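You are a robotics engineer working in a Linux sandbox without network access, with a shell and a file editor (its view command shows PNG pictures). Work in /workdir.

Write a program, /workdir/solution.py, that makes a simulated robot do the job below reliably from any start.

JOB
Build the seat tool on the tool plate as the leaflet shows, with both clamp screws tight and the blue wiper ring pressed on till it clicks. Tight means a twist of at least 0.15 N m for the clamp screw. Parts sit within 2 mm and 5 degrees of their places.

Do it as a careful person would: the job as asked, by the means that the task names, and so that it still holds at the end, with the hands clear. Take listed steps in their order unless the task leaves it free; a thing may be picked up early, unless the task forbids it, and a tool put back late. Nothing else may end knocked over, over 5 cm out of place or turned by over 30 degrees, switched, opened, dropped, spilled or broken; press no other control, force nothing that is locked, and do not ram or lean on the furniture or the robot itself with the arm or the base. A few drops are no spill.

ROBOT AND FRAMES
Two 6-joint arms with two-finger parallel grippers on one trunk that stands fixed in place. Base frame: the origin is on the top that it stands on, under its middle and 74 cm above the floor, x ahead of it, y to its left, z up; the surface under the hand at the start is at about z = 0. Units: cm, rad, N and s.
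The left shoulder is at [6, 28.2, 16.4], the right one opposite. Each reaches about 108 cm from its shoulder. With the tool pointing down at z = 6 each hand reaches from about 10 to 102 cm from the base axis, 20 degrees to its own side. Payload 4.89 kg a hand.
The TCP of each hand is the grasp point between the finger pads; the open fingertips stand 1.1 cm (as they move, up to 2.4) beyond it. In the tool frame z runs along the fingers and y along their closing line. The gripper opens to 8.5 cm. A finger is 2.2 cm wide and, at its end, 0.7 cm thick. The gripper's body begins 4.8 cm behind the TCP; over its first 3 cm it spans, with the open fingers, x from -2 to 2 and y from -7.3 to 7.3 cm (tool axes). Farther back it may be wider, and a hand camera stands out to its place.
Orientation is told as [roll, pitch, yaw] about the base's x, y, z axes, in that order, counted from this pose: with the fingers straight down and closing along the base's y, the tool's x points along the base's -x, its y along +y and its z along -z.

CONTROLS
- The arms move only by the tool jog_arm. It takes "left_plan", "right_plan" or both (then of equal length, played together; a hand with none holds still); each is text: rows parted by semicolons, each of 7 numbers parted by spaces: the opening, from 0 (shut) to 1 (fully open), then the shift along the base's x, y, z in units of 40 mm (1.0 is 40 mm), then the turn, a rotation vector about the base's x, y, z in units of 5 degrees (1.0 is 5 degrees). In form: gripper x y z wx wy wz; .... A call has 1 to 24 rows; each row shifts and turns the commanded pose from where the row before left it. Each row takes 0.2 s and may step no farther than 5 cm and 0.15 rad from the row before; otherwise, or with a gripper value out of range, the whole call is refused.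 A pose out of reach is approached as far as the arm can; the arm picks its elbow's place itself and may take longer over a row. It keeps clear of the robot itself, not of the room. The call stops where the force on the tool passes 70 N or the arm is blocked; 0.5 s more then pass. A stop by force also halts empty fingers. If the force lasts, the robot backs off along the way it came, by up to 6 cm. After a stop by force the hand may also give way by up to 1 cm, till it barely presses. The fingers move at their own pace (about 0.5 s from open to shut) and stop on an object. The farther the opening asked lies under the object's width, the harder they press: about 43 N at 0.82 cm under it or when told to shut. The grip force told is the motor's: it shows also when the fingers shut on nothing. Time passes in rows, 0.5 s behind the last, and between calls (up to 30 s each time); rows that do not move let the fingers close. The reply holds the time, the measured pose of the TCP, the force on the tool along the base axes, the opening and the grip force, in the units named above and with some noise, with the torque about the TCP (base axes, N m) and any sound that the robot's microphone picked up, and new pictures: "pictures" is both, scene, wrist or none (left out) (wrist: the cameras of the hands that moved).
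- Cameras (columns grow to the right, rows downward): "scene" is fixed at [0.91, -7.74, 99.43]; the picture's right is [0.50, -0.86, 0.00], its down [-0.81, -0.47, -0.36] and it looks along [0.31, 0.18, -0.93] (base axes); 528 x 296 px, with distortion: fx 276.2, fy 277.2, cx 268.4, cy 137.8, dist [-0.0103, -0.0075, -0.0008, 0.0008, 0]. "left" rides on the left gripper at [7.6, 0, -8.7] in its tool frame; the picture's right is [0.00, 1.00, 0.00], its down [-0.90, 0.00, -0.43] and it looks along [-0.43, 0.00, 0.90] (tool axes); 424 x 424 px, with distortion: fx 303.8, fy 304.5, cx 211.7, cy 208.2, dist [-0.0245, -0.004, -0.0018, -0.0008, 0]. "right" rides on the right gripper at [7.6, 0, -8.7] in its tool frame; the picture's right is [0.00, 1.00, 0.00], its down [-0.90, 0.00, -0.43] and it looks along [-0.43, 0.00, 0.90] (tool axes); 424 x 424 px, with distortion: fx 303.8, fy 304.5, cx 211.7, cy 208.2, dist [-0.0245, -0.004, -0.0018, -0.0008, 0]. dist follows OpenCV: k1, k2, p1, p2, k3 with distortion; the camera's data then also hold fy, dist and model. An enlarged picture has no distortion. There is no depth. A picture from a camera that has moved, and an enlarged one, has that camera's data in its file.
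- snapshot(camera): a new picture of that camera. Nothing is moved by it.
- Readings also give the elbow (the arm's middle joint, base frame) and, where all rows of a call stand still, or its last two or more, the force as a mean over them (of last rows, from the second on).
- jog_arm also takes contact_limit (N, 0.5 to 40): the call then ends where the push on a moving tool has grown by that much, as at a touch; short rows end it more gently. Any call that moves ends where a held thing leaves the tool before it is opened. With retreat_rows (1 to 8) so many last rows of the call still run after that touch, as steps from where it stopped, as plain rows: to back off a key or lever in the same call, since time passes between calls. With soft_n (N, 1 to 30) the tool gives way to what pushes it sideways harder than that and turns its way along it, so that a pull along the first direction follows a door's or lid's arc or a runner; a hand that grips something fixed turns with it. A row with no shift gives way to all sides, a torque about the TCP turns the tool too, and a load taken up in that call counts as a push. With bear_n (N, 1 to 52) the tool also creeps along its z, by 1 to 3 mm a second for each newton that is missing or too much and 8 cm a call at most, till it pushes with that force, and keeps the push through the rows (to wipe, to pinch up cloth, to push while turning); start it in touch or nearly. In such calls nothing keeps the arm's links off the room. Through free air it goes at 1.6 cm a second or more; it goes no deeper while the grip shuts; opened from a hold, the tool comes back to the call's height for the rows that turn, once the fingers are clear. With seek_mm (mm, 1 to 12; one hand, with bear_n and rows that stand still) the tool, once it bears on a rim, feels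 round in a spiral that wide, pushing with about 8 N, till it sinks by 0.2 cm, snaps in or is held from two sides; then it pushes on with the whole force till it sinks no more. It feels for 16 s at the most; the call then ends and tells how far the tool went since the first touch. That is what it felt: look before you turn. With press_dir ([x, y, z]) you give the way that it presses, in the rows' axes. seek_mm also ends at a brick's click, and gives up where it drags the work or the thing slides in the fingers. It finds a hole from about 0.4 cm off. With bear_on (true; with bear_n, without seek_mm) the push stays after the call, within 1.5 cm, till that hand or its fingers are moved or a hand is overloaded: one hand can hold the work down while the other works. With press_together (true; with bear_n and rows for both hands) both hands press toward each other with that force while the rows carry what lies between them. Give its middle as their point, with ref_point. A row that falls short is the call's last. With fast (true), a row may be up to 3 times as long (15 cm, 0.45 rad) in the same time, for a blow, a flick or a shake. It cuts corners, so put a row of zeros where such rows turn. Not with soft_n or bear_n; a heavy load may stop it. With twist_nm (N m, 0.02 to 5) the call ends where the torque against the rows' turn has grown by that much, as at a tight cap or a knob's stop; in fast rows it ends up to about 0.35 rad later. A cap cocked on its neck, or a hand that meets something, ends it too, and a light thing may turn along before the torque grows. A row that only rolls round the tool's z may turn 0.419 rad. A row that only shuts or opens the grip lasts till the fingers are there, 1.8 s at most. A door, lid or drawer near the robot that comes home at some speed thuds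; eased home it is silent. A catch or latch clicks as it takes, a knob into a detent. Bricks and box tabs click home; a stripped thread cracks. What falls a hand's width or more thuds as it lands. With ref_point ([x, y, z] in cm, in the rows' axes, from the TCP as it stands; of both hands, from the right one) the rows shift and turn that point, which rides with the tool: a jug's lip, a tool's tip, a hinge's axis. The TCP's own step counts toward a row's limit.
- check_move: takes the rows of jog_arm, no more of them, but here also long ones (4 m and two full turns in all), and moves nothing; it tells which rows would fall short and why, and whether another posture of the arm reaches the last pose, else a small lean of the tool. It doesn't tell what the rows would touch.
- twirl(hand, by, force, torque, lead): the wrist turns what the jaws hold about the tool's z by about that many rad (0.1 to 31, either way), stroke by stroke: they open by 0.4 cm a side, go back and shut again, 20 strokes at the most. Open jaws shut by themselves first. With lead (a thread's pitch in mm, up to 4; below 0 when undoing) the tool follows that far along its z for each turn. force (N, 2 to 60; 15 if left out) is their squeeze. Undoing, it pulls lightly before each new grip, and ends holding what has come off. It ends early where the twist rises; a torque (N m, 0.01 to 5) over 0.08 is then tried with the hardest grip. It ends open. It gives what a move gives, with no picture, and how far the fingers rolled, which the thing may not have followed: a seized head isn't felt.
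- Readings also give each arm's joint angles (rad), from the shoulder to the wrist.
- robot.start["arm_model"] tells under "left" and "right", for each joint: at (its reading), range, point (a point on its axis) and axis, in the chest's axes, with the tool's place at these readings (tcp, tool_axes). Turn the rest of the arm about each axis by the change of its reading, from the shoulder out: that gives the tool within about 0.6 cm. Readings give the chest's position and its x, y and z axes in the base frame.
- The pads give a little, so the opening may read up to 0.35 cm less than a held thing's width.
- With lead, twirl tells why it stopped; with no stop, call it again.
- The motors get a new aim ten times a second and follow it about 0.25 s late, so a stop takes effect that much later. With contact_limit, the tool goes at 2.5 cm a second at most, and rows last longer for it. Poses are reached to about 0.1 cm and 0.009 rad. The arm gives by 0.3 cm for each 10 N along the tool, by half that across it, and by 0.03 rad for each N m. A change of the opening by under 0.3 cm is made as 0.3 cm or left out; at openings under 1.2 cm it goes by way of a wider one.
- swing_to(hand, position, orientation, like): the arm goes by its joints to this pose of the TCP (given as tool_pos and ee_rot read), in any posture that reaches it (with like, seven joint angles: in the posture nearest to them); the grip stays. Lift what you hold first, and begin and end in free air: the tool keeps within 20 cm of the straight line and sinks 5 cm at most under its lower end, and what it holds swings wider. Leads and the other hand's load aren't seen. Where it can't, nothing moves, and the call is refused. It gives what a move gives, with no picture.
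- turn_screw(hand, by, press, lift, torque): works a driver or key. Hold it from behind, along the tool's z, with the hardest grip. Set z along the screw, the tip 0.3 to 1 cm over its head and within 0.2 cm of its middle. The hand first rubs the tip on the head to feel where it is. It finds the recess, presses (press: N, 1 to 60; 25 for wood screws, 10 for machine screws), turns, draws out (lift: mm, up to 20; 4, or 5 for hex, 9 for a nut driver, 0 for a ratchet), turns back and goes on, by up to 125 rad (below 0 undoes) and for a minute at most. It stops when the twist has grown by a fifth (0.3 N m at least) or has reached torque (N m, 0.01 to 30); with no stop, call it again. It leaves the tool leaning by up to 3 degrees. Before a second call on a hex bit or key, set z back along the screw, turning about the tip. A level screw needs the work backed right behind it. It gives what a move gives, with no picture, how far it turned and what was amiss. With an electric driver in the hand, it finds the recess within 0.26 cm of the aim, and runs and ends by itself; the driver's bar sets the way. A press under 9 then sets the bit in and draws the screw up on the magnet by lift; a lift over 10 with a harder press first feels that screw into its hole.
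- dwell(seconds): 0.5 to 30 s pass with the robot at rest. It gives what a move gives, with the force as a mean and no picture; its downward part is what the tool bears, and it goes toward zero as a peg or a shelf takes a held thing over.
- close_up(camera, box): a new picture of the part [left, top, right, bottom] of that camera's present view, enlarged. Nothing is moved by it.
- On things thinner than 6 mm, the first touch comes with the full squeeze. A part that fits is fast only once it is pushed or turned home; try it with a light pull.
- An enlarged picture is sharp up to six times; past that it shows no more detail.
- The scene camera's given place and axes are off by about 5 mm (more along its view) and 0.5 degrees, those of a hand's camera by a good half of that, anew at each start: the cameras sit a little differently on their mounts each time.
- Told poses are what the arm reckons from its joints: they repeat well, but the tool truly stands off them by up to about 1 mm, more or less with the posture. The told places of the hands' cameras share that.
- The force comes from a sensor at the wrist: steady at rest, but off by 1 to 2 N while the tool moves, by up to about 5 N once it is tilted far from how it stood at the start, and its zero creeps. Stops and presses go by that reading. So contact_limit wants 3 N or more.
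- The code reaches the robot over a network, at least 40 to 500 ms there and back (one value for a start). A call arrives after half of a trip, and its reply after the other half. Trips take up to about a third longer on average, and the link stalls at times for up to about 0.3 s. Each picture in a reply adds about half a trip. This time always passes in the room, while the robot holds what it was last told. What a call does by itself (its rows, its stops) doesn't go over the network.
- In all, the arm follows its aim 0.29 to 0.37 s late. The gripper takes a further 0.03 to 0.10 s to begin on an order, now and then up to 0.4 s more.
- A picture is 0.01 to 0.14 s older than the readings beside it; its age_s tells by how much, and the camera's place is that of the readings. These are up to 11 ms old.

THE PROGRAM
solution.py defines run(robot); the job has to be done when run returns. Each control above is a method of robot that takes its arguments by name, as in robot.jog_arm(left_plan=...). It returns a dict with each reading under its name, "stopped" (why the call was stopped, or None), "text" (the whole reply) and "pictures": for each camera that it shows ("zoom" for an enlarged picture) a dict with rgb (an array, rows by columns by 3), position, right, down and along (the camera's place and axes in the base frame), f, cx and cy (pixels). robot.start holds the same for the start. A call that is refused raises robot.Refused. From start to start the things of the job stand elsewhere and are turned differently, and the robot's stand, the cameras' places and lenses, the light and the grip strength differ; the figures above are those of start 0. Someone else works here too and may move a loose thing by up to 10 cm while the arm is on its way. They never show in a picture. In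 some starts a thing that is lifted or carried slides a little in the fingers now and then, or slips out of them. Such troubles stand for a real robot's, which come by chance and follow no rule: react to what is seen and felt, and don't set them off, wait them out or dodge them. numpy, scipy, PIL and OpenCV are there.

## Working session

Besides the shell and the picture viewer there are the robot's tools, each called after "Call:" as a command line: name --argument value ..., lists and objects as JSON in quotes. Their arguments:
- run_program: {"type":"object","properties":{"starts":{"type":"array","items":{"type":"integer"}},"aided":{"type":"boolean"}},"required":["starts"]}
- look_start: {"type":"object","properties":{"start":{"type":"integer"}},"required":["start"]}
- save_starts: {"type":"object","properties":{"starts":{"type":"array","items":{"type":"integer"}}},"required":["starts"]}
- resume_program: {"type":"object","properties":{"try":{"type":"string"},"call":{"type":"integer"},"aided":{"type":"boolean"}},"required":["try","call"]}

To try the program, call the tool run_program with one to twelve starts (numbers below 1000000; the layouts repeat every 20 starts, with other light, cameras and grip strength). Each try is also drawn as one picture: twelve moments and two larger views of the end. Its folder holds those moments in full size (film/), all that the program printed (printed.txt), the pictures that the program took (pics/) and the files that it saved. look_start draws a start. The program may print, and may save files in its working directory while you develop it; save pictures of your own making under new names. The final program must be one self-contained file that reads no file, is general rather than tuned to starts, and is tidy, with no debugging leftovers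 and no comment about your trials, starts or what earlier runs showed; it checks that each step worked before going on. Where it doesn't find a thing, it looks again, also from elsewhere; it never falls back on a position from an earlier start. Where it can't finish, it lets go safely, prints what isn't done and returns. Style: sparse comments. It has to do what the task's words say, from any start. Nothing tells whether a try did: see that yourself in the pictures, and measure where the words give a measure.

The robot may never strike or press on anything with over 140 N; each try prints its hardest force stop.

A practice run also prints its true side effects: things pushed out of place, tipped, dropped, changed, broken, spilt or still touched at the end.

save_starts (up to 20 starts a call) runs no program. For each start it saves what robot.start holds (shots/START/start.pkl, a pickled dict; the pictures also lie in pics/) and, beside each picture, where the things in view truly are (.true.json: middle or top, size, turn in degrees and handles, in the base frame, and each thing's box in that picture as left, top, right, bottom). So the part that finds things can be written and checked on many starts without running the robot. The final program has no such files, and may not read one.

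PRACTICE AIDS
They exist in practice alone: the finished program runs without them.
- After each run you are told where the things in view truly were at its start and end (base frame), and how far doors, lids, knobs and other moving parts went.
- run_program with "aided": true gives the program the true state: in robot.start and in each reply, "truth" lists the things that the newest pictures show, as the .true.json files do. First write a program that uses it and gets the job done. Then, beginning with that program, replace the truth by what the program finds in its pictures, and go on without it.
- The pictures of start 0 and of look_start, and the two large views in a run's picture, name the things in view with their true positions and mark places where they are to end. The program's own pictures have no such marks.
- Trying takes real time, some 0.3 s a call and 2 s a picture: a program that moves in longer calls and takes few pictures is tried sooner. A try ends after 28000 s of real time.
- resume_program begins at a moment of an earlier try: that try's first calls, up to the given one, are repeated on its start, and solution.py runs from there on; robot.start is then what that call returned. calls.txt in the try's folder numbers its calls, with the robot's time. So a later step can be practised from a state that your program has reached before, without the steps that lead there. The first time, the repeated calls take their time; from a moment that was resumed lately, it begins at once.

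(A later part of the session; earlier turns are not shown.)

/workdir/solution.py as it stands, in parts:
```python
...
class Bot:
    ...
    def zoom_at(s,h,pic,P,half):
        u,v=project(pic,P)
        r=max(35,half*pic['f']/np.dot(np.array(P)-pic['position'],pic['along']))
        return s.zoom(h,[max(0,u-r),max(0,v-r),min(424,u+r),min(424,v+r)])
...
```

View /workdir/v.png

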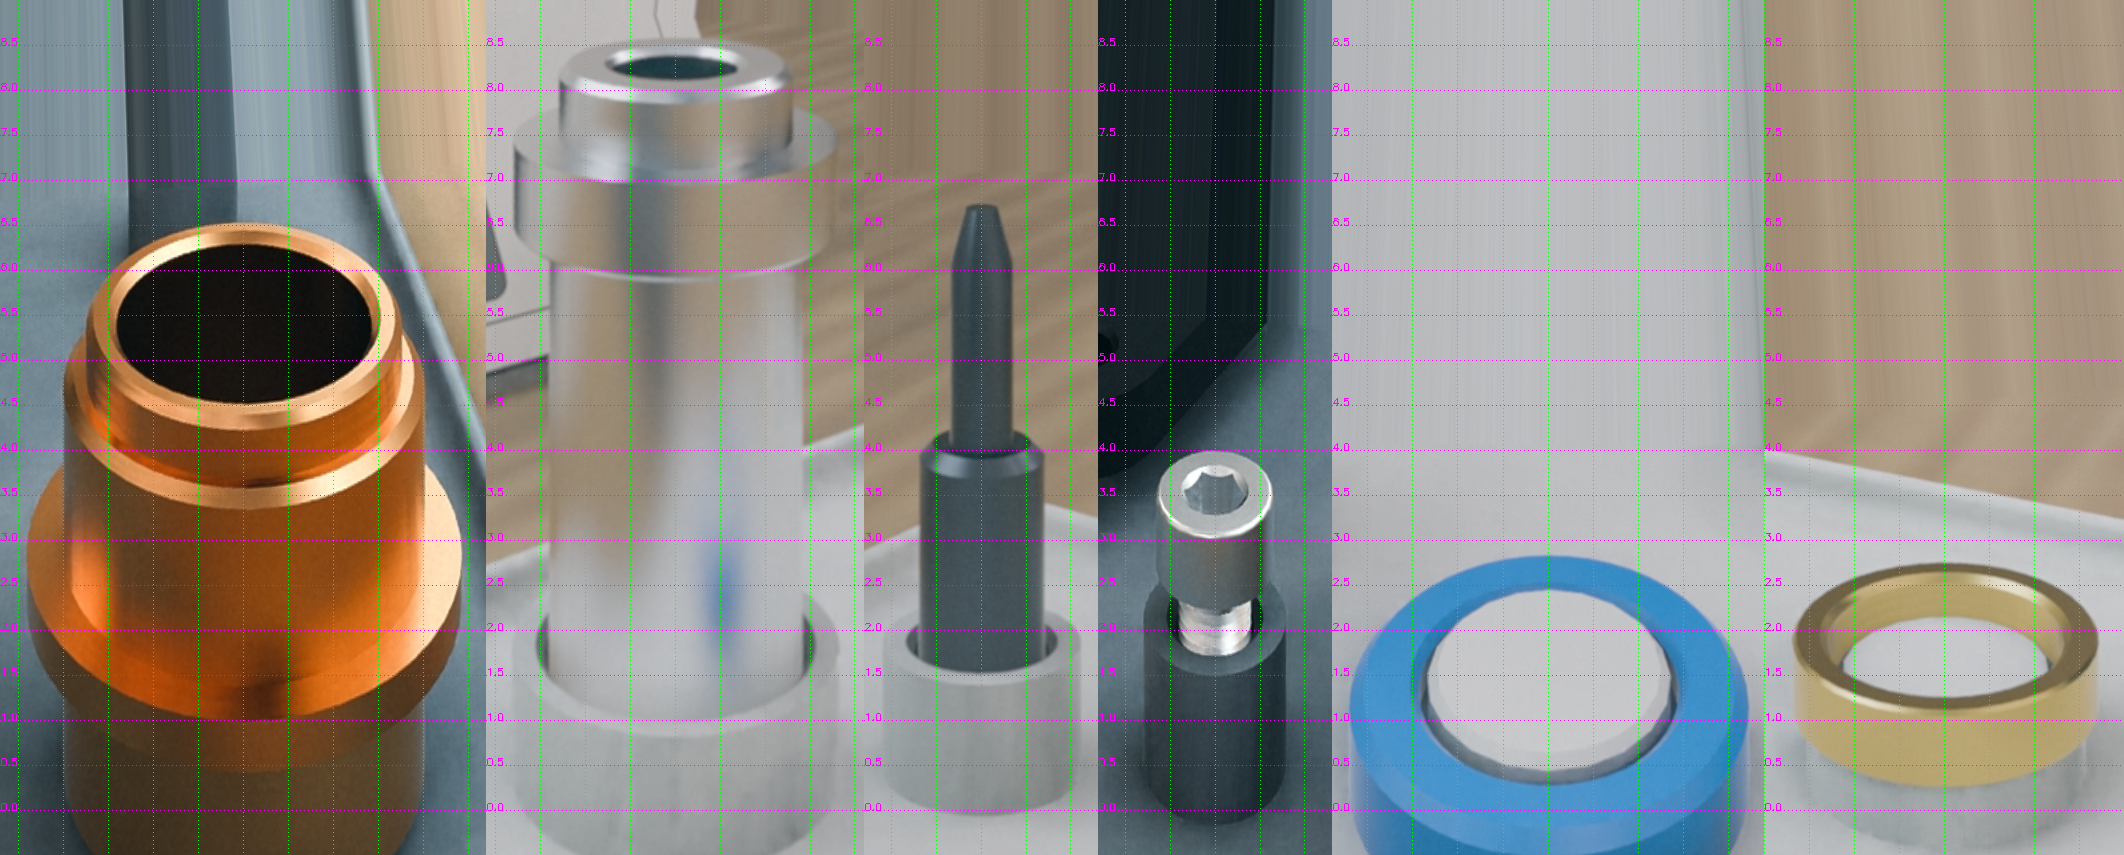

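```bash
cd /workdir
cat > dev/vision.py <<'E'
"""Builds the seat tool: bush, clamp, two screws, wiper ring, mandrel, pilot pin, setting ring.

Lengths are in cm. Things are found by fitting their edges in the hand cameras' pictures.
"""
import math

import cv2
import numpy as np
from scipy.ndimage import maximum_filter
from scipy.optimize import least_squares
from scipy.spatial.transform import Rotation

UP = np.array([0.0, 0.0, 1.0])


def unit(v):
    return v / (np.linalg.norm(v, axis=-1, keepdims=True) + 1e-12)


def turn(rotvec):
    return Rotation.from_rotvec(np.asarray(rotvec, float)).as_matrix()


def rotvec(matrix):
    return Rotation.from_matrix(matrix).as_rotvec()


def wrap(angle, period=2 * math.pi):
    return (angle + period / 2) % period - period / 2


def righting(axis, goal=UP):
    """The shortest turn that brings axis onto goal."""
    across = np.cross(axis, goal)
    return turn(unit(across) * math.atan2(np.linalg.norm(across), axis @ goal))


class Pose:
    def __init__(self, p=(0, 0, 0), R=None, yaw=0.0):
        self.p = np.array(p, float)
        self.R = turn(UP * yaw) if R is None else R

    def __call__(self, points):
        return np.asarray(points, float) @ self.R.T + self.p

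    def __matmul__(self, other):
        return Pose(self(other.p), self.R @ other.R)

    def inverse(self):
        return Pose(-self.R.T @ self.p, self.R.T)

    def shifted(self, step):
        return Pose(self.p + step, self.R)

    @property
    def yaw(self):
        return math.atan2(self.R[1, 0] - self.R[0, 1], self.R[0, 0] + self.R[1, 1])

    @property
    def axis(self):
        return self.R[:, 2]

    @property
    def tilt(self):
        return math.acos(np.clip(self.R[2, 2], -1, 1))


# ---------------------------------------------------------------- shapes

def circle(r, z, x=0.0, y=0.0, spacing=0.16):
    n = int(np.clip(2 * math.pi * r / spacing, 16, 56))
    a = (np.arange(n) + 0.5) * 2 * math.pi / n
    out = np.stack([np.cos(a), np.sin(a), 0 * a], 1)
    return r * out + [x, y, z], np.cross(UP, out)


def line(a, b, spacing=0.16):
    a, b = np.array(a, float), np.array(b, float)
    n = max(2, round(np.linalg.norm(b - a) / spacing))
    return a + (np.arange(n)[:, None] + 0.5) / n * (b - a), np.tile(unit(b - a), (n, 1))


def hull(discs):
    """The outline of a band drawn round discs (x, y, r)."""
    points = np.concatenate([circle(r, 0, x, y, 0.02)[0][:, :2] for x, y, r in discs])
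    return cv2.convexHull(points.astype(np.float32))[:, 0].astype(float)


def rounded(half_x, half_y, r):
    return hull([(i * (half_x - r), j * (half_y - r), r) for i in (-1, 1) for j in (-1, 1)])


def loop(outline, z, spacing):
    closed = np.vstack([outline, outline[:1]])
    run = np.r_[0, np.cumsum(np.linalg.norm(np.diff(closed, axis=0), axis=1))]
    s = np.arange(0, run[-1], spacing)

    def at(s):
        return np.stack([np.interp(s % run[-1], run, closed[:, k]) for k in (0, 1)] + [0 * s + z], 1)
    return at(s), unit(at(s + 0.05) - at(s - 0.05))


def joined(curves):
    return np.concatenate([c[0] for c in curves]), np.concatenate([c[1] for c in curves])


class Shape:
    """A body with its foot at the origin: its edges, and the room that it fills."""
    period = 0.0
    RAY = np.r_[np.arange(0.06, 0.7, 0.05), np.arange(0.7, 9, 0.15)]
    CELL = 0.02

    def hides(self, points, eye):
        ray = points[:, None] + self.RAY[:, None] * unit(eye - points)[:, None]
        return self.fills(ray).any(1)

    def edges(self, eye):
        points, tangents = self.curves(eye)
        seen = ~self.hides(points, eye)
        return points[seen], tangents[seen]

    def paint(self, polygon, origin):
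        cells = np.round((np.array(polygon) - origin) / self.CELL).astype(np.int32)
        grid = np.zeros(cells.max(0)[::-1] + 4, np.uint8)
        cv2.fillPoly(grid, [cells], 1)
        self.grid, self.origin = cv2.erode(grid, np.ones((3, 3), np.uint8)) > 0, origin

    def painted(self, a, b):
        rows, cols = self.grid.shape
        return self.grid[np.clip(np.rint((b - self.origin[1]) / self.CELL).astype(int), 0, rows - 1),
                         np.clip(np.rint((a - self.origin[0]) / self.CELL).astype(int), 0, cols - 1)]


class Lathe(Shape):
    """A turned part, from its section (r, z), which runs up the outside and down the bore."""

    def __init__(self, section, plain=(), foot=-1.0):
        self.section = np.array(section, float)
        self.radius, self.height = self.section.max(0)
        self.paint([(r if r else -0.06, z) for r, z in section], np.array([-0.1, -0.1]))
        self.foot = foot
        self.rims = joined([circle(r, z) for i, (r, z) in enumerate(section) if r and i not in plain])

    def fills(self, points):
        return self.painted(np.hypot(points[..., 0], points[..., 1]), points[..., 2])

    def curves(self, eye):
        found = [self.rims]
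        heading, away = math.atan2(eye[1], eye[0]), math.hypot(eye[0], eye[1])
        for (r0, z0), (r1, z1) in zip(self.section, self.section[1:]):
            if z1 - z0 > 0.4:
                cosine = (r0 + (r1 - r0) * (eye[2] - z0) / (z1 - z0)) / (away + 1e-9)
                if abs(cosine) < 0.8:
                    for a in (heading - math.acos(cosine), heading + math.acos(cosine)):
                        c, s = math.cos(a), math.sin(a)
                        found.append(line([r0 * c, r0 * s, z0], [r1 * c, r1 * s, z1], 0.1))
        return joined(found)


class Slab(Shape):
    """A flat part, from its outline, its holes (x, y, r, chamfer) and its thickness."""
    period = math.pi

    def __init__(self, outline, holes, height, spacing, underside=True):
        self.height, self.holes = height, holes
        self.radius = np.linalg.norm(outline, axis=1).max()
        self.paint(outline, outline.min(0) - 0.1)
        found = [loop(outline, height, spacing)]
        if underside:
            found.append(loop(outline, 0.0, 2 * spacing))
        for x, y, r, chamfer in holes:
            found.append(circle(r, height - chamfer, x, y, spacing))
            if chamfer > 0.07:
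                found.append(circle(r + chamfer, height, x, y, spacing))
        self.rims = joined(found)

    def fills(self, points):
        x, y, z = np.moveaxis(points, -1, 0)
        inside = self.painted(x, y) & (z > 0.02) & (z < self.height - 0.02)
        for hx, hy, r, chamfer in self.holes:
            inside &= np.hypot(x - hx, y - hy) > r + 0.02 + np.maximum(0, z - self.height + chamfer)
        return inside

    def curves(self, eye):
        return self.rims


class Group(Shape):
    """Shapes at fixed poses to each other; those in screens only hide the others."""

    def __init__(self, members, screens=(), period=2 * math.pi):
        self.members, self.screens, self.period = list(members), list(screens), period
        self.radius = max(np.linalg.norm(pose.p[:2]) + shape.radius for shape, pose in members)
        self.height = max(pose.p[2] + shape.height for shape, pose in members)

    def fills(self, points):
        return np.any([shape.fills(pose.inverse()(points)) for shape, pose in self.members + self.screens], 0)

    def curves(self, eye):
        found = []
        for shape, pose in self.members:
            points, tangents = shape.curves(pose.inverse()(eye))
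            found.append((pose(points), tangents @ pose.R.T))
        return joined(found)


SCREW_X = 3.87
PLATE = Slab(rounded(8.0, 5.2, 0.55),
             [(0, 0, 2.03, 0.1)] + [(i * SCREW_X, 0, 0.42, 0.05) for i in (-1, 1)]
             + [(i * 6.6, j * 3.8, 0.45, 0.05) for i in (-1, 1) for j in (-1, 1)], 2.8, 0.3, underside=False)
CLAMP = Slab(hull([(0, 0, 2.85), (-SCREW_X, 0, 1.2), (SCREW_X, 0, 1.2)]),
             [(0, 0, 2.02, 0.08)] + [(i * SCREW_X, 0, 0.45, 0.04) for i in (-1, 1)], 1.0, 0.18)
BUSH = Lathe([(1.41, 0), (1.9, 0), (2.0, 0.1), (2.0, 2.0), (2.4, 2.0), (2.4, 2.5), (2.0, 2.5), (2.0, 4.3),
              (1.89, 4.41), (1.75, 4.41), (1.75, 4.9), (1.66, 5.0), (1.51, 5.0), (1.41, 4.9)], plain=(0, 1, 3, 9))
SCREW = Lathe([(0, 0), (0.33, 0), (0.4, 0.07), (0.4, 2.2), (0.65, 2.2), (0.65, 2.96), (0.61, 3.0),
               (0.34, 3.0), (0.32, 2.55), (0, 2.55)], plain=(1, 3, 6, 8))
WIPER = Lathe([(1.76, 0), (2.2, 0), (2.2, 0.85), (2.05, 1.0), (1.53, 1.0), (1.43, 0.9), (1.43, 0.6), (1.76, 0.6)],
              plain=(0, 6, 7))
MANDREL = Lathe([(0, 0), (1.28, 0), (1.39, 0.11), (1.39, 6.0), (1.8, 6.0), (1.8, 7.0), (1.3, 7.0), (1.3, 7.7),
                 (1.2, 7.8), (0.8, 7.8), (0.71, 7.71), (0.71, 5.8), (0, 5.8)], plain=(1, 3, 11))
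PIN = Lathe([(0, 0), (0.6, 0), (0.7, 0.1), (0.7, 3.43), (0.55, 3.6), (0.35, 3.6), (0.35, 5.5), (0.18, 6.2), (0, 6.2)],
            plain=(1, 5, 6))
RING = Lathe([(1.31, 0), (1.7, 0), (1.7, 0.75), (1.65, 0.8), (1.4, 0.8), (1.31, 0.71)], plain=(3,))
HANDLE = Slab(rounded(4.2, 0.8, 0.3), [], 1.6, 0.2)
SHAFT = Lathe([(0, 0), (0.32, 0), (0.32, 9.8), (0, 9.8)], plain=(2,))
KEY = Group([(HANDLE, Pose([0, 0, 9.8])), (SHAFT, Pose())], period=math.pi)
TRAY = Slab(rounded(9.5, 7.5, 0.9), [], 1.0, 0.4, underside=False)


def sleeve(inner, outer, height):
    return Lathe([(inner, 0), (outer, 0), (outer, height), (inner, height)], plain=(0,))


# ---------------------------------------------------------------- pictures

class View:
    """A picture without distortion; mount is the camera's true pose in its told frame."""

    def __init__(self, picture, mount):
        axes = np.array([picture["right"], picture["down"], picture["along"]], float).T
        self.told = Pose(picture["position"], Rotation.from_matrix(axes).as_matrix())
        self.camera = self.told @ mount
        self.f, self.centre = picture["f"], np.array([picture["cx"], picture["cy"]])
        self.rgb = picture["rgb"]
        self.size = np.array(self.rgb.shape[1::-1])
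        toned = 255 * (self.rgb.astype(np.float32) / 255) ** 0.7
        self.image = cv2.GaussianBlur(toned, (0, 0), 0.9)
        gx, gy = (cv2.Sobel(self.image, -1, *order) / 8 for order in ((1, 0), (0, 1)))
        self.field = np.stack([(gx * gx - gy * gy).sum(2), (2 * gx * gy).sum(2)], -1)
        power = np.linalg.norm(self.field, axis=2, keepdims=True)
        self.faint = 1.5 + 1.5 * math.sqrt(np.percentile(power, 35))
        self.field /= power + self.faint ** 2

    def project(self, points, camera=None):
        camera = camera or self.camera
        local = (points - camera.p) @ camera.R
        return local[..., :2] / np.maximum(local[..., 2:], 0.1) * self.f + self.centre

    def scale(self, point):
        return self.f / ((point - self.camera.p) @ self.camera.axis)

    def shows(self, pixels):
        return ((pixels > 3) & (pixels < self.size - 4)).all(-1)

    def outline(self, shape, pose):
        """The edge points of a shape that should show, their pixels and their normals there."""
        points, tangents = shape.edges(pose.inverse()(self.camera.p))
        pixels = self.project(pose(points))
        along = unit(self.project(pose(points + 0.01 * tangents)) - pixels)
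        return points, pixels, along[:, ::-1] * [1, -1]

    def nearest_edges(self, pixels, normals, reach):
        steps = np.arange(-reach - 1, reach + 1.01, 0.5)
        at = (pixels[:, None] + steps[:, None] * normals[:, None]).astype(np.float32)
        colours = cv2.remap(self.image, at[..., 0], at[..., 1], cv2.INTER_LINEAR, borderMode=cv2.BORDER_REPLICATE)
        slope = np.linalg.norm(colours[:, 2:] - colours[:, :-2], axis=2)
        before, here, after, steps = slope[:, :-2], slope[:, 1:-1], slope[:, 2:], steps[2:-2]
        peaks = np.sqrt(here) * (here >= before) * (here >= after) * np.exp(-0.7 * (steps / reach) ** 2)
        best = np.arange(len(pixels)), peaks.argmax(1)
        bend = np.minimum(before[best] - 2 * here[best] + after[best], -1e-6)
        offset = steps[best[1]] + 0.25 * np.clip((before[best] - after[best]) / bend, -1, 1)
        weight = (peaks[best] > 0) * here[best] ** 2 / (here[best] ** 2 + self.faint ** 2)
        return offset, weight * self.shows(pixels)

    def match(self, shape, pose):
        """The share of a shape's edges that the picture bears out."""
        _, pixels, normals = self.outline(shape, pose)
        shown = self.shows(pixels)
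        if shown.sum() < 12:
            return 0.0
        offset, weight = self.nearest_edges(pixels, normals, 3)
        at = np.clip(np.rint(pixels + offset[:, None] * normals).astype(int), 0, self.size - 1)
        agree = (unit(self.field[at[:, 1], at[:, 0]]) * doubled(normals)).sum(1)
        slack = max(1.0, 0.03 * self.scale(pose.p))
        good = weight * np.clip(2.5 * agree - 1.4, 0, 1) * np.exp(-0.5 * (offset / slack) ** 2)
        return good.sum() / max(shown.sum(), 0.7 * len(shown))


def doubled(normals):
    return np.stack([normals[:, 0] ** 2 - normals[:, 1] ** 2, 2 * normals[:, 0] * normals[:, 1]], 1)


def fit(views, shape, pose, spread, reach=4.0):
    """Moves a shape onto the edges in the views; spread is the doubt of x, y, z and of the turns about them."""
    spread = np.array(spread, float) + 1e-6
    start, pivot = pose, pose([0, 0, 0.8 * shape.height])

    def posed(x):
        R = turn(x[3:])
        return Pose(pivot + x[:3] + R @ (start.p - pivot), R @ start.R)

    x = np.zeros(6)
    for width in (reach, reach, 0.6 * reach + 0.8, 0.3 * reach + 1.4, 2.0, 2.0):
        pairs = []
        for view in views:
            points, pixels, normals = view.outline(shape, posed(x))
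            if len(points):
                offset, weight = view.nearest_edges(pixels, normals, width)
                pairs.append((view, points, pixels + offset[:, None] * normals, normals, weight))
        if not pairs:
            break

        def misses(x):
            pose = posed(x)
            return np.concatenate([((view.project(pose(points)) - goal) * normals).sum(1)
                                   for view, points, goal, normals, _ in pairs])
        weights = np.concatenate([pair[4] for pair in pairs])
        for _ in range(3):
            miss = misses(x)
            slopes = np.stack([(misses(x + 1e-4 * e) - miss) / 1e-4 for e in np.eye(6)], 1)
            w = 0.3 * weights / (1 + (miss / (0.3 * width)) ** 2)
            x = x - np.linalg.solve(slopes.T @ (slopes * w[:, None]) + np.diag(spread ** -2),
                                    slopes.T @ (w * miss) + x / spread ** 2)
    return posed(x)


def scan(view, shape, poses, reach, axes=((1, 0, 0), (0, 1, 0)), keep=6, grain=2.5):
    """The likeliest of the poses, each shifted by up to reach along two axes."""
    axes = np.array(axes, float)
    step = grain / view.scale(poses[0].p)
    field = cv2.GaussianBlur(view.field, (0, 0), 0.5 * grain)
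    field[[0, -1]] = field[:, [0, -1]] = 0
    tiles = math.ceil(reach / max(2.5, 0.6 * shape.radius))
    side = math.ceil(2 * reach / tiles / step)
    offsets = (np.arange(tiles * side) + 0.5) * step - tiles * side * step / 2
    shifts = offsets[:, None, None] * axes[0] + offsets[None, :, None] * axes[1]
    scores = np.zeros((len(poses),) + shifts.shape[:2])
    for k, pose in enumerate(poses):
        for i, j in np.ndindex(tiles, tiles):
            tile = np.s_[i * side:(i + 1) * side, j * side:(j + 1) * side]
            points, pixels, normals = view.outline(shape, pose.shifted(shifts[tile].mean((0, 1))))
            if len(points) < 12:
                continue
            some = np.linspace(0, len(points) - 1, min(len(points), 150)).astype(int)
            at = view.project(pose(points[some]) + shifts[tile].reshape(-1, 1, 3)).astype(np.float32)
            seen = cv2.remap(field, at[..., 0], at[..., 1], cv2.INTER_LINEAR, borderMode=cv2.BORDER_REPLICATE)
            scores[k][tile] = (seen * doubled(normals[some])).sum(2).mean(1).reshape(side, side)
    peaks = np.argwhere(scores == maximum_filter(scores, 3))
    peaks = sorted(peaks, key=lambda peak: -scores[tuple(peak)])[:keep]
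    return [poses[k].shifted(shifts[i, j]) for k, i, j in peaks]


def best_fit(view, shape, guesses, spread, reach=4.0):
    fits = [fit([view], shape, guess, spread, reach) for guess in guesses]
    return max(((view.match(shape, pose), pose) for pose in fits), key=lambda found: found[0])


def locate(view, shape, near, reach, swing=0.0, spread=None, grain=2.5, keep=6):
    """The match and pose of a shape that stands within reach of near, turned by up to swing."""
    step = 1.5 * grain / view.scale(near.p) / shape.radius
    swing = min(swing, shape.period / 2)
    yaws = np.linspace(-swing, swing, 2 * math.ceil(swing / step) + 1)
    poses = [Pose(near.p, turn(UP * yaw) @ near.R) for yaw in yaws]
    spread = spread or [0.3, 0.3, 0.03, 0, 0, 0.1 * bool(shape.period)]
    return best_fit(view, shape, scan(view, shape, poses, reach, keep=keep, grain=grain), spread, 1.6 * grain)
E
cat > dev/vt.py <<'E'
import sys,pickle,time; sys.path.insert(0,'/workdir/dev')
from vision import *
def overlay(view,items,k=1.5):
    I=cv2.resize((255*(view.rgb/255.)**0.8).astype(np.uint8),None,fx=k,fy=k,interpolation=cv2.INTER_CUBIC)
    for shape,pose in items:
        for u in view.outline(shape,pose)[1]:
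            if abs(u).max()<2000: cv2.circle(I,tuple(int(v) for v in np.round(((u+.5)*k-.5)*16)),13,(255,0,255),-1,cv2.LINE_AA,4)
    return I
def grid(ims,cols,out='/workdir/v.png'):
    h=max(i.shape[0] for i in ims); w=max(i.shape[1] for i in ims)
    W=np.zeros((h*((len(ims)+cols-1)//cols),w*cols,3),np.uint8)
    for k,i in enumerate(ims): W[h*(k//cols):h*(k//cols)+i.shape[0],w*(k%cols):w*(k%cols)+i.shape[1]]=i
    cv2.imwrite(out,W[...,::-1])
if __name__=='__main__':
    D=pickle.load(open('/workdir/runs/006_start0/data.pkl','rb')); cal=pickle.load(open('/workdir/dev/cal006.pkl','rb'))
    mount={h:Pose(c[:3],turn(c[3:]).T) for h,c in cal.items()}
    T={'plate':(PLATE,[21,3.4,0],64),'bush':(BUSH,[28.1,20.6,.5],0),'mandrel':(MANDREL,[28.7,-14.3,.5],0),'wiper':(WIPER,[22,-13.8,.5],0),'ring':(RING,[21.3,-21.7,1.2],0),'pin':(PIN,[28.1,-22.3,.5],0),'screw':(SCREW,[23.3,20.5,.5],0),'clamp':(CLAMP,[21,28.5,1.3],-89),'key':(KEY,[28.4,30.2,.5],-89)}
    ims=[]
    for tag,(sh,p,yaw) in T.items():
        o=[];t=time.time()
        for i,d in enumerate(D):
            if d[1]==tag and (tag!='plate' or i<8):
                v=View(d[2],mount[d[0]])
                m,q=locate(v,sh,Pose(np.add(p,[.4,-.3,0]),yaw=np.radians(yaw)),1.5,0.15)
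                o.append('%.2f[%.2f %.2f %.2f %.1f]'%(m,*q.p,np.degrees(q.yaw)))
                if i in (42,46,13,15,16,14,44,43,47,45,49,53): ims.append(overlay(v,[(sh,q)],1.15))
        print(tag,'%.1fs'%(time.time()-t),*o)
    grid(ims,4)
E
python3 dev/vt.py
```

```text
plate 2.1s 0.87[21.06 3.42 0.04 64.1] 0.82[21.06 3.43 0.05 64.1] 0.83[21.07 3.43 0.03 64.1] 0.86[21.05 3.44 0.03 64.1] 0.83[21.07 3.44 0.03 64.2] 0.82[21.06 3.44 0.06 64.1] 0.83[21.05 3.39 0.04 64.1]
bush 1.0s 0.87[28.09 20.65 0.50 -0.0] 0.87[28.07 20.62 0.49 0.0] 0.83[28.05 20.65 0.53 -0.0] 0.84[28.02 20.64 0.53 -0.0] 0.86[28.03 20.64 0.52 -0.0]
mandrel 0.7s 0.80[28.81 -14.27 0.51 -0.0] 0.66[28.79 -14.29 0.52 -0.0] 0.57[28.78 -14.28 0.51 -0.0] 0.64[28.78 -14.26 0.53 -0.0] 0.72[28.79 -14.33 0.51 -0.0]
wiper 0.8s 0.92[22.02 -13.72 0.51 -0.0] 0.94[22.01 -13.73 0.52 -0.0] 0.85[22.01 -13.74 0.50 -0.0] 0.87[21.99 -13.69 0.52 -0.0] 0.82[21.99 -13.76 0.51 -0.0]
ring 0.8s 0.89[21.36 -21.71 1.20 -0.0] 0.87[21.35 -21.72 1.20 -0.0] 0.76[21.36 -21.76 1.18 0.0] 0.90[21.33 -21.68 1.21 -0.0] 0.79[21.32 -21.75 1.19 0.0]
pin 0.5s 0.78[28.16 -22.26 0.50 -0.0] 0.68[28.15 -22.28 0.50 0.0] 0.66[28.16 -22.33 0.48 0.0] 0.67[28.12 -22.25 0.50 0.0] 0.66[28.12 -22.31 0.50 0.0]
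screw 0.5s 0.72[23.29 20.57 0.50 0.0] 0.56[23.28 20.57 0.50 0.0] 0.57[23.25 20.65 0.50 -0.0] 0.53[23.18 20.63 0.51 -0.0] 0.54[23.23 20.60 0.50 0.0]
clamp 2.1s 0.62[21.00 28.56 1.28 -89.3] 0.68[21.00 28.56 1.28 -89.9] 0.75[20.95 28.66 1.31 -89.5] 0.77[20.89 28.63 1.31 -89.0] 0.67[20.95 28.60 1.28 -89.0]
key 1.0s 0.35[28.55 30.83 0.50 -89.6] 0.41[28.72 30.65 0.50 -89.3] 0.36[28.23 28.87 0.49 -89.0] 0.34[28.63 29.82 0.49 -89.5] 0.31[28.87 30.02 0.50 -93.7]
```

View /workdir/v.png

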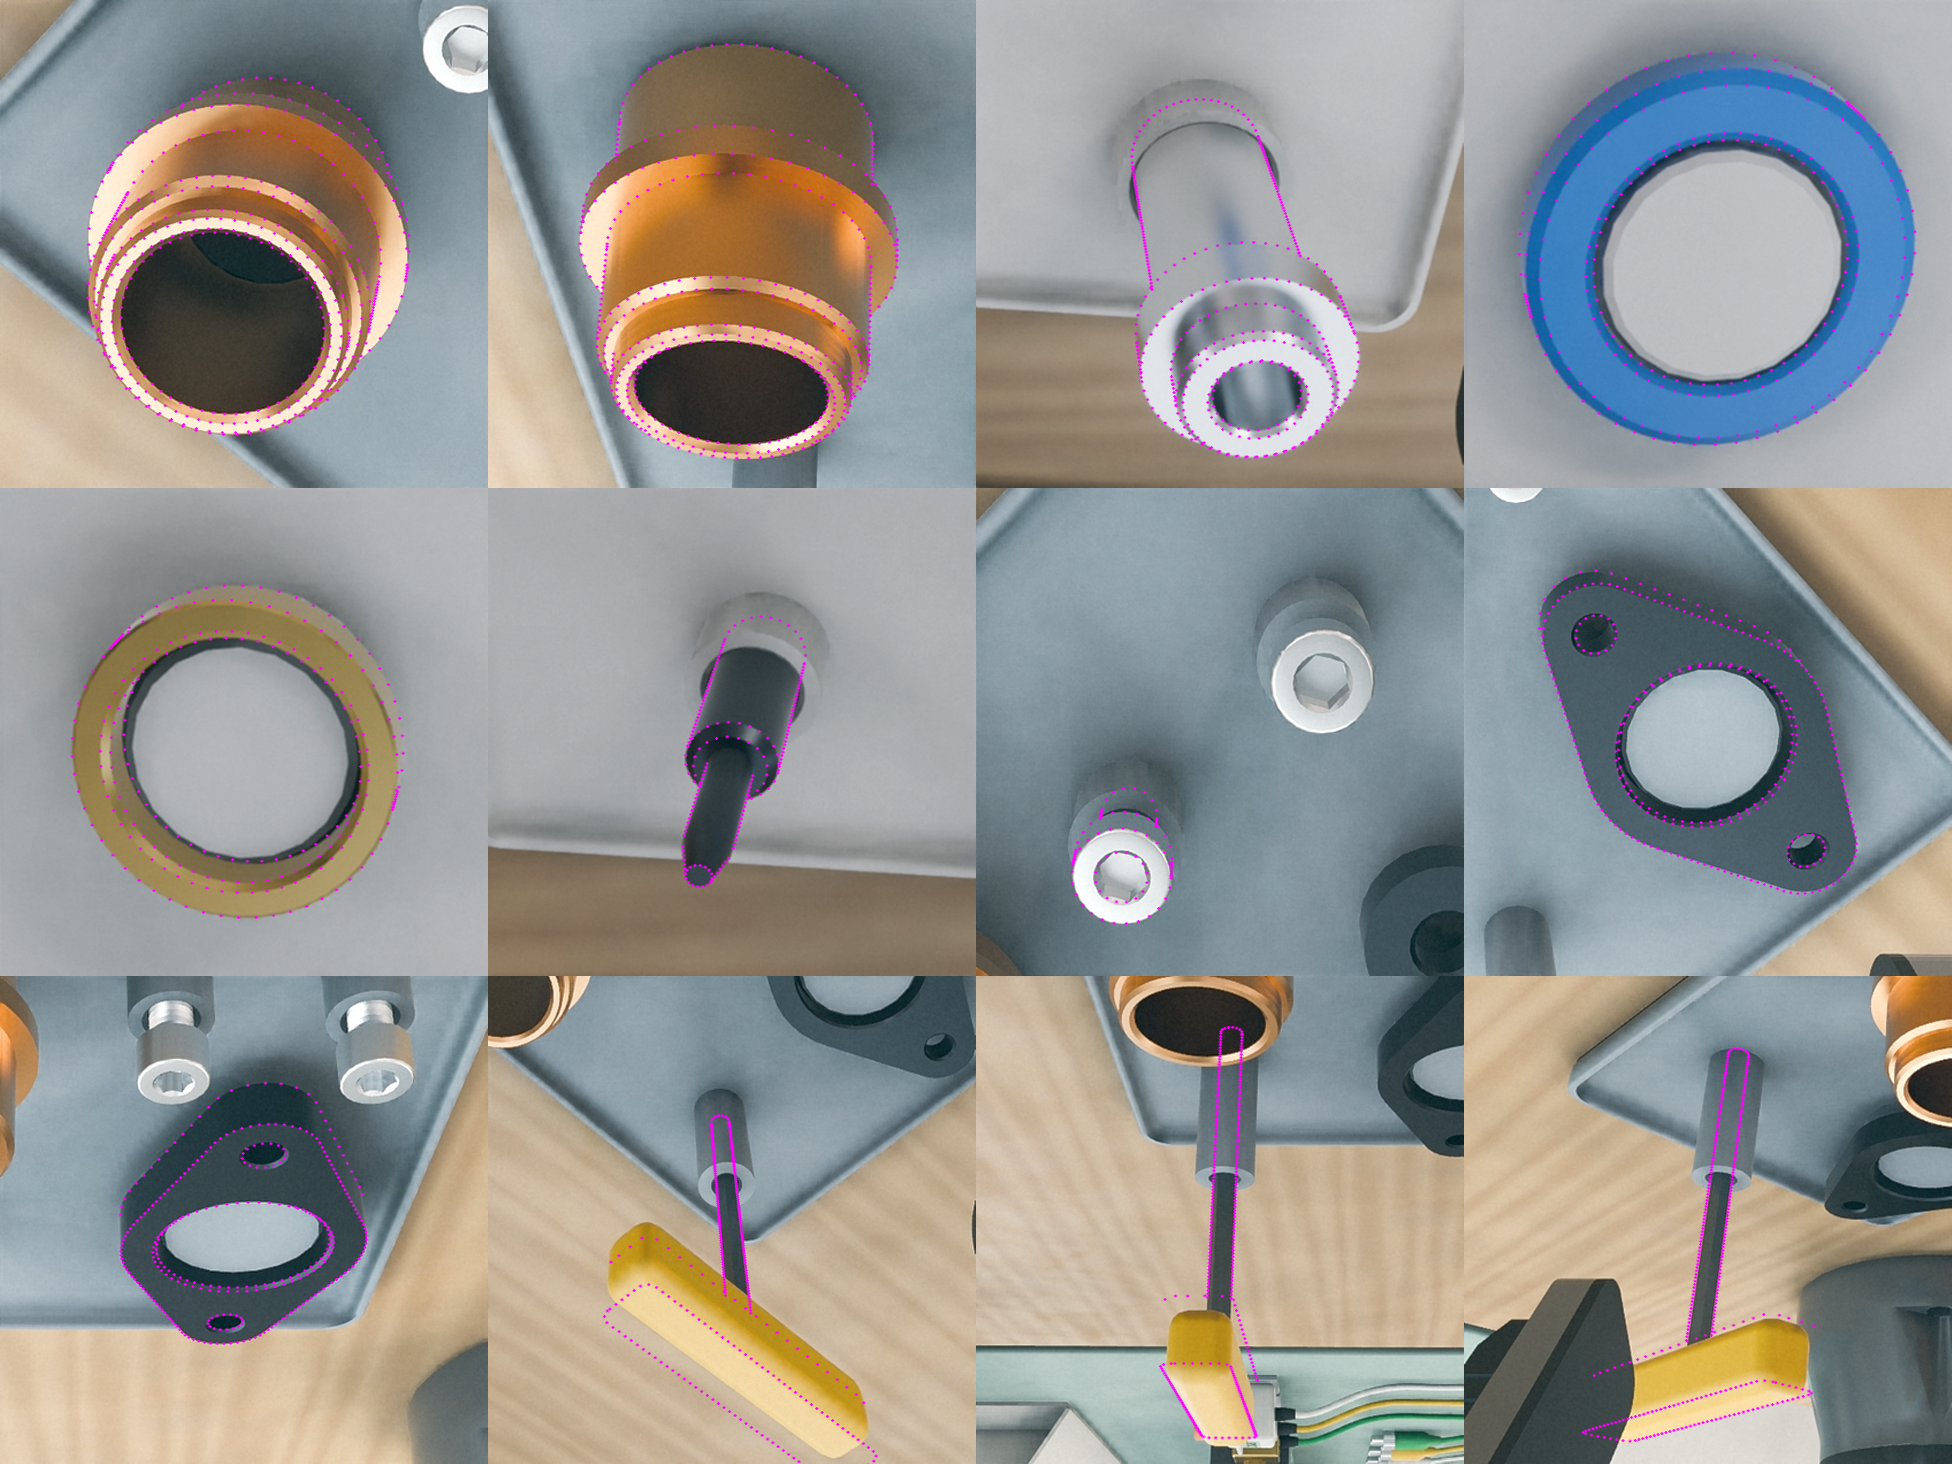

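```bash
cd /workdir; python3 - <<'E'
s=open('dev/vision.py').read()
s=s.replace('''class Group(Shape):''','''class Bar(Shape):
    """A box with rounded edges, which shows only by its silhouette."""
    period = math.pi

    def __init__(self, half, r):
        self.core, self.r = np.array(half) - r, r
        self.radius, self.height = half[0], 2 * half[2]
        self.middle = UP * half[2]

    def fills(self, points):
        return np.linalg.norm(np.maximum(abs(points - self.middle) - self.core, 0), axis=-1) < self.r - 0.03

    def curves(self, eye):
        sight = unit(self.middle - eye)
        across = righting(UP, sight)
        corners = self.middle + self.core * (2 * np.array(list(np.ndindex(2, 2, 2))) - 1)
        points = np.concatenate([corner + circle(self.r, 0, spacing=0.05)[0] @ righting(UP, unit(corner - eye)).T
                                 for corner in corners])
        local = (points - eye) @ across
        rim = points[cv2.convexHull((local[:, :2] / local[:, 2:]).astype(np.float32), returnPoints=False)[:, 0]]
        return joined([line(a, b) if np.linalg.norm(b - a) > 0.3 else (a[None], unit(b - c)[None])
                       for c, a, b in zip(np.roll(rim, 1, 0), rim, np.roll(rim, -1, 0))])


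class Group(Shape):''')
s=s.replace("HANDLE = Slab(rounded(4.2, 0.8, 0.3), [], 1.6, 0.2)","HANDLE = Bar((4.2, 0.8, 0.8), 0.4)")
open('dev/vision.py','w').write(s)
E
cat > dev/dims.py <<'E'
from vt import *
D=pickle.load(open('/workdir/runs/006_start0/data.pkl','rb')); cal=pickle.load(open('/workdir/dev/cal006.pkl','rb'))
mount={h:Pose(c[:3],turn(c[3:]).T) for h,c in cal.items()}
def cost(views,sh,pose,spread,each=True):
    c=0
    if not each: pose=fit(views,sh,pose,spread,4)
    for v in views:
        q=fit([v],sh,pose,[.1,.1,.02,0,0,.02] if each else [.03,.03,.02,0,0,0],4); _,u,n=v.outline(sh,q); o,w=v.nearest_edges(u,n,3)
        c+=(w*np.exp(-.5*(o/.7)**2)).mean()
    return c/len(views),pose
def tune(views,build,x,pose,spread,steps,each=True):
    x=list(x); best,pose=cost(views,build(*x),pose,spread,each)
    for st in steps:
        for k in range(len(x)):
            for sg in(1,-1):
                while True:
                    y=list(x); y[k]+=sg*st; c,q=cost(views,build(*y),pose,spread,each)
                    if c>best+1e-4: best,x,pose=c,y,q
                    else: break
    print(round(best,3),np.round(x,3),pose.p,np.degrees([pose.yaw,pose.tilt])); return build(*x),pose
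V=lambda t:[View(d[2],mount[d[0]]) for d in D if d[1]==t]
cl=lambda R,ex,er,b,ch,sx,sr:Slab(hull([(0,0,R),(-ex,0,er),(ex,0,er)]),[(0,0,b,ch)]+[(i*sx,0,sr,.04) for i in(-1,1)],1.0,.18)
tune(V('clamp'),cl,[2.85,3.87,1.2,2.02,.1,3.87,.45],Pose([20.99,28.55,1.31],yaw=np.radians(-89.3)),None,[.04,.02,.01])
ky=lambda a,b,c,r,z,s:Group([(Bar((a,b,c),r),Pose([0,0,z-c])),(Lathe([(0,4.3),(s,4.3),(s,z-c),(0,z-c)],plain=(1,2)),Pose())],period=np.pi)
vs=V('key')
sh,q=tune(vs,ky,[4.2,.8,.8,.4,10.6,.32],Pose([28.4,30.2,.5],yaw=np.radians(-89)),[.2,.2,.01,.03,.03,.03],[.08,.04,.02],False)
ims=[overlay(v,[(sh,q)],.9) for v in vs[:4]]
import json,glob
from PIL import Image
def load(f):
    p=json.load(open(f+'.json')); p['rgb']=np.array(Image.open(f+'.png').convert('RGB'))
    if 'dist' in p:
        K=np.array([[p['f'],0,p['cx']],[0,p['fy'],p['cy']],[0,0,1]]); K2=K.copy(); K2[1,1]=p['f']; p['rgb']=cv2.undistort(p['rgb'],K,np.array(p['dist']),None,K2)
    return p
tr=lambda a,b,r,h:Slab(rounded(a,b,r),[],h,.3,False)
for fs,h,p,yaw in((['003_start0/pics/019_right','003_start0/pics/026_right','003_start0/pics/032_right'],'right',[25,-18,0],-95),(['004_start0/pics/003_left','004_start0/pics/010_left'],'left',[24.4,25.8,0],-89)):
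    vs=[View(load('/workdir/runs/'+f),mount[h]) for f in fs]
    sh,q=tune(vs,tr,[9.5,7.5,.9,1.0],Pose(p,yaw=np.radians(yaw)),[.2,.2,0,0,0,.03],[.2,.1,.05],False)
    ims.append(overlay(vs[1],[(sh,q)],2)[200:600,200:700])
grid(ims,6)
E
cd dev; python3 dims.py
```

```text
0.723 [2.85 3.83 1.19 2.02 0.07 3.89 0.43] [20.99 28.55  1.31] [-89.3   0. ]Traceback (most recent call last):
  File "/workdir/dev/dims.py", line 26, in <module>
    sh,q=tune(vs,ky,[4.2,.8,.8,.4,10.6,.32],Pose([28.4,30.2,.5],yaw=np.radians(-89)),[.2,.2,.01,.03,.03,.03],[.08,.04,.02],False)
         ~~~~^^^^^^^^^^^^^^^^^^^^^^^^^^^^^^^^^^^^^^^^^^^^^^^^^^^^^^^^^^^^^^^^^^^^^^^^^^^^^^^^^^^^^^^^^^^^^^^^^^^^^^^^^^^^^^^^^^^^
  File "/workdir/dev/dims.py", line 12, in tune
    x=list(x); best,pose=cost(views,build(*x),pose,spread,each)
                                    ~~~~~^^^^
  File "/workdir/dev/dims.py", line 24, in <lambda>
    ky=lambda a,b,c,r,z,s:Group([(Bar((a,b,c),r),Pose([0,0,z-c])),(Lathe([(0,4.3),(s,4.3),(s,z-c),(0,z-c)],plain=(1,2)),Pose())],period=np.pi)
                                                                   ~~~~~^^^^^^^^^^^^^^^^^^^^^^^^^^^^^^^^^^^^^^^^^^^^^^^
  File "/workdir/dev/vision.py", line 142, in __init__
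    self.rims = joined([circle(r, z) for i, (r, z) in enumerate(section) if r and i not in plain])
                ~~~~~~^^^^^^^^^^^^^^^^^^^^^^^^^^^^^^^^^^^^^^^^^^^^^^^^^^^^^^^^^^^^^^^^^^^^^^^^^^^^
  File "/workdir/dev/vision.py", line 104, in joined
    return np.concatenate([c[0] for c in curves]), np.concatenate([c[1] for c in curves])
           ~~~~~~~~~~~~~~^^^^^^^^^^^^^^^^^^^^^^^^
ValueError: need at least one array to concatenate
```

View /workdir/v.png

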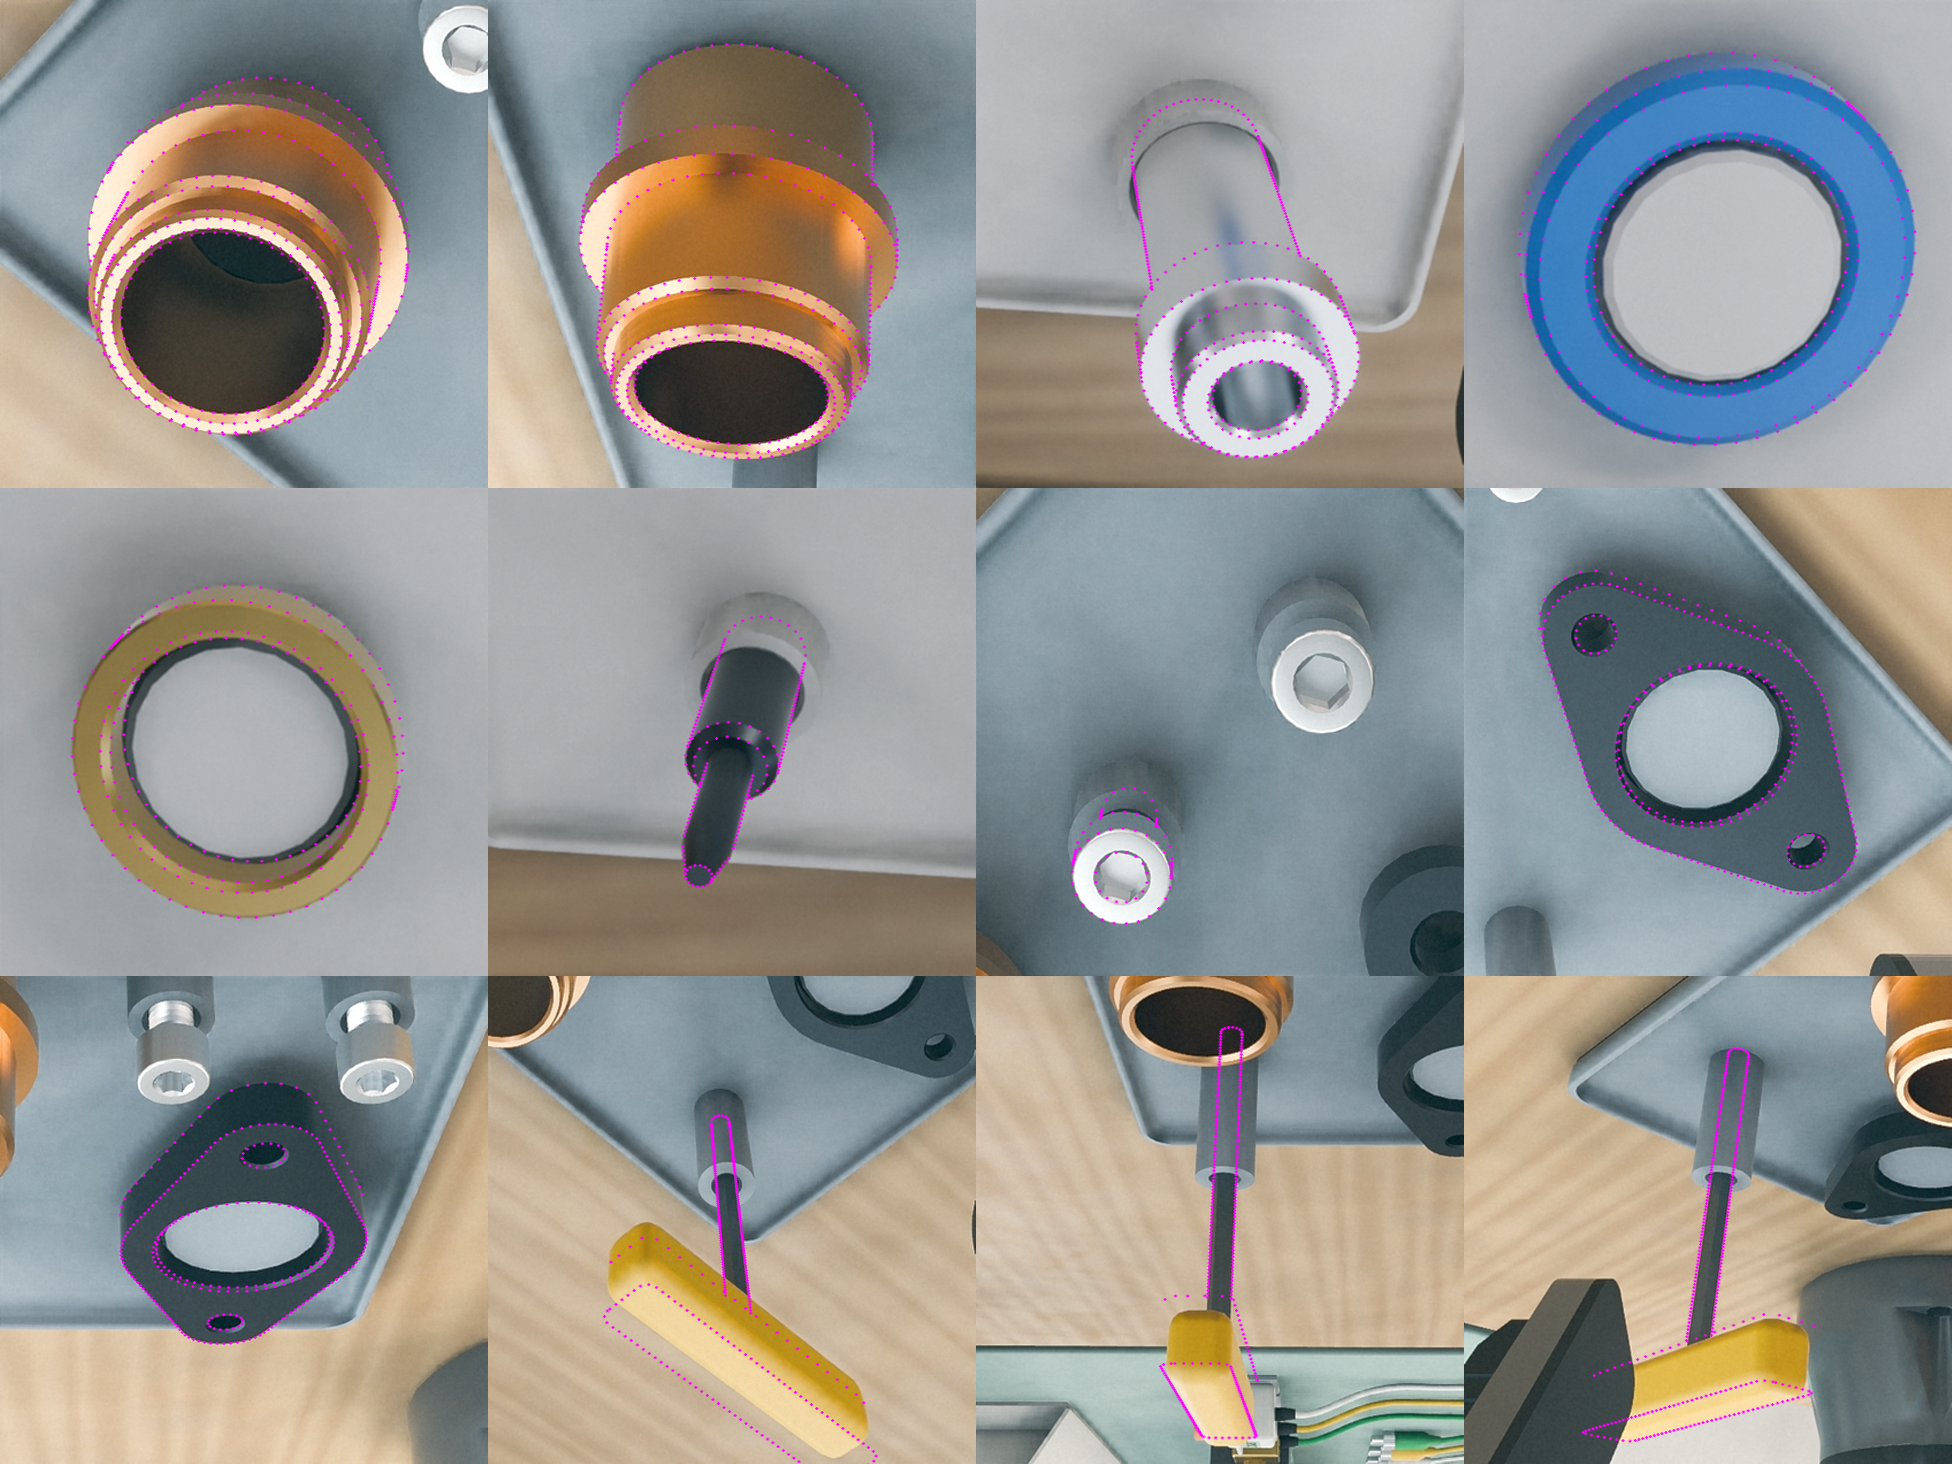

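```bash
cd /workdir/dev; rm ../v.png; sed -i 's/plain=(1,2)),Pose/plain=(1,)),Pose/; s/^tune(V(.clamp/#&/' dims.py; python3 dims.py; python3 -c "
import cv2; I=cv2.imread('/workdir/v.png'); cv2.imwrite('/workdir/v.png',cv2.resize(I,None,fx=.6,fy=.6,interpolation=cv2.INTER_AREA))"
```

```text
0.67 [ 4.1   0.8   0.88  0.42 10.54  0.3 ] [28.3887039  30.21861183  0.44679776] [-89.44526651   0.22361992]
0.83 [9.5  7.55 1.   1.1 ] [ 2.50281370e+01 -1.80220175e+01 -3.46306095e-10] [-9.47167154e+01  8.53773646e-07]
0.695 [9.6  7.3  0.7  1.25] [2.41822828e+01 2.61571261e+01 4.61064520e-12] [-8.92732572e+01  1.70754729e-06]
```

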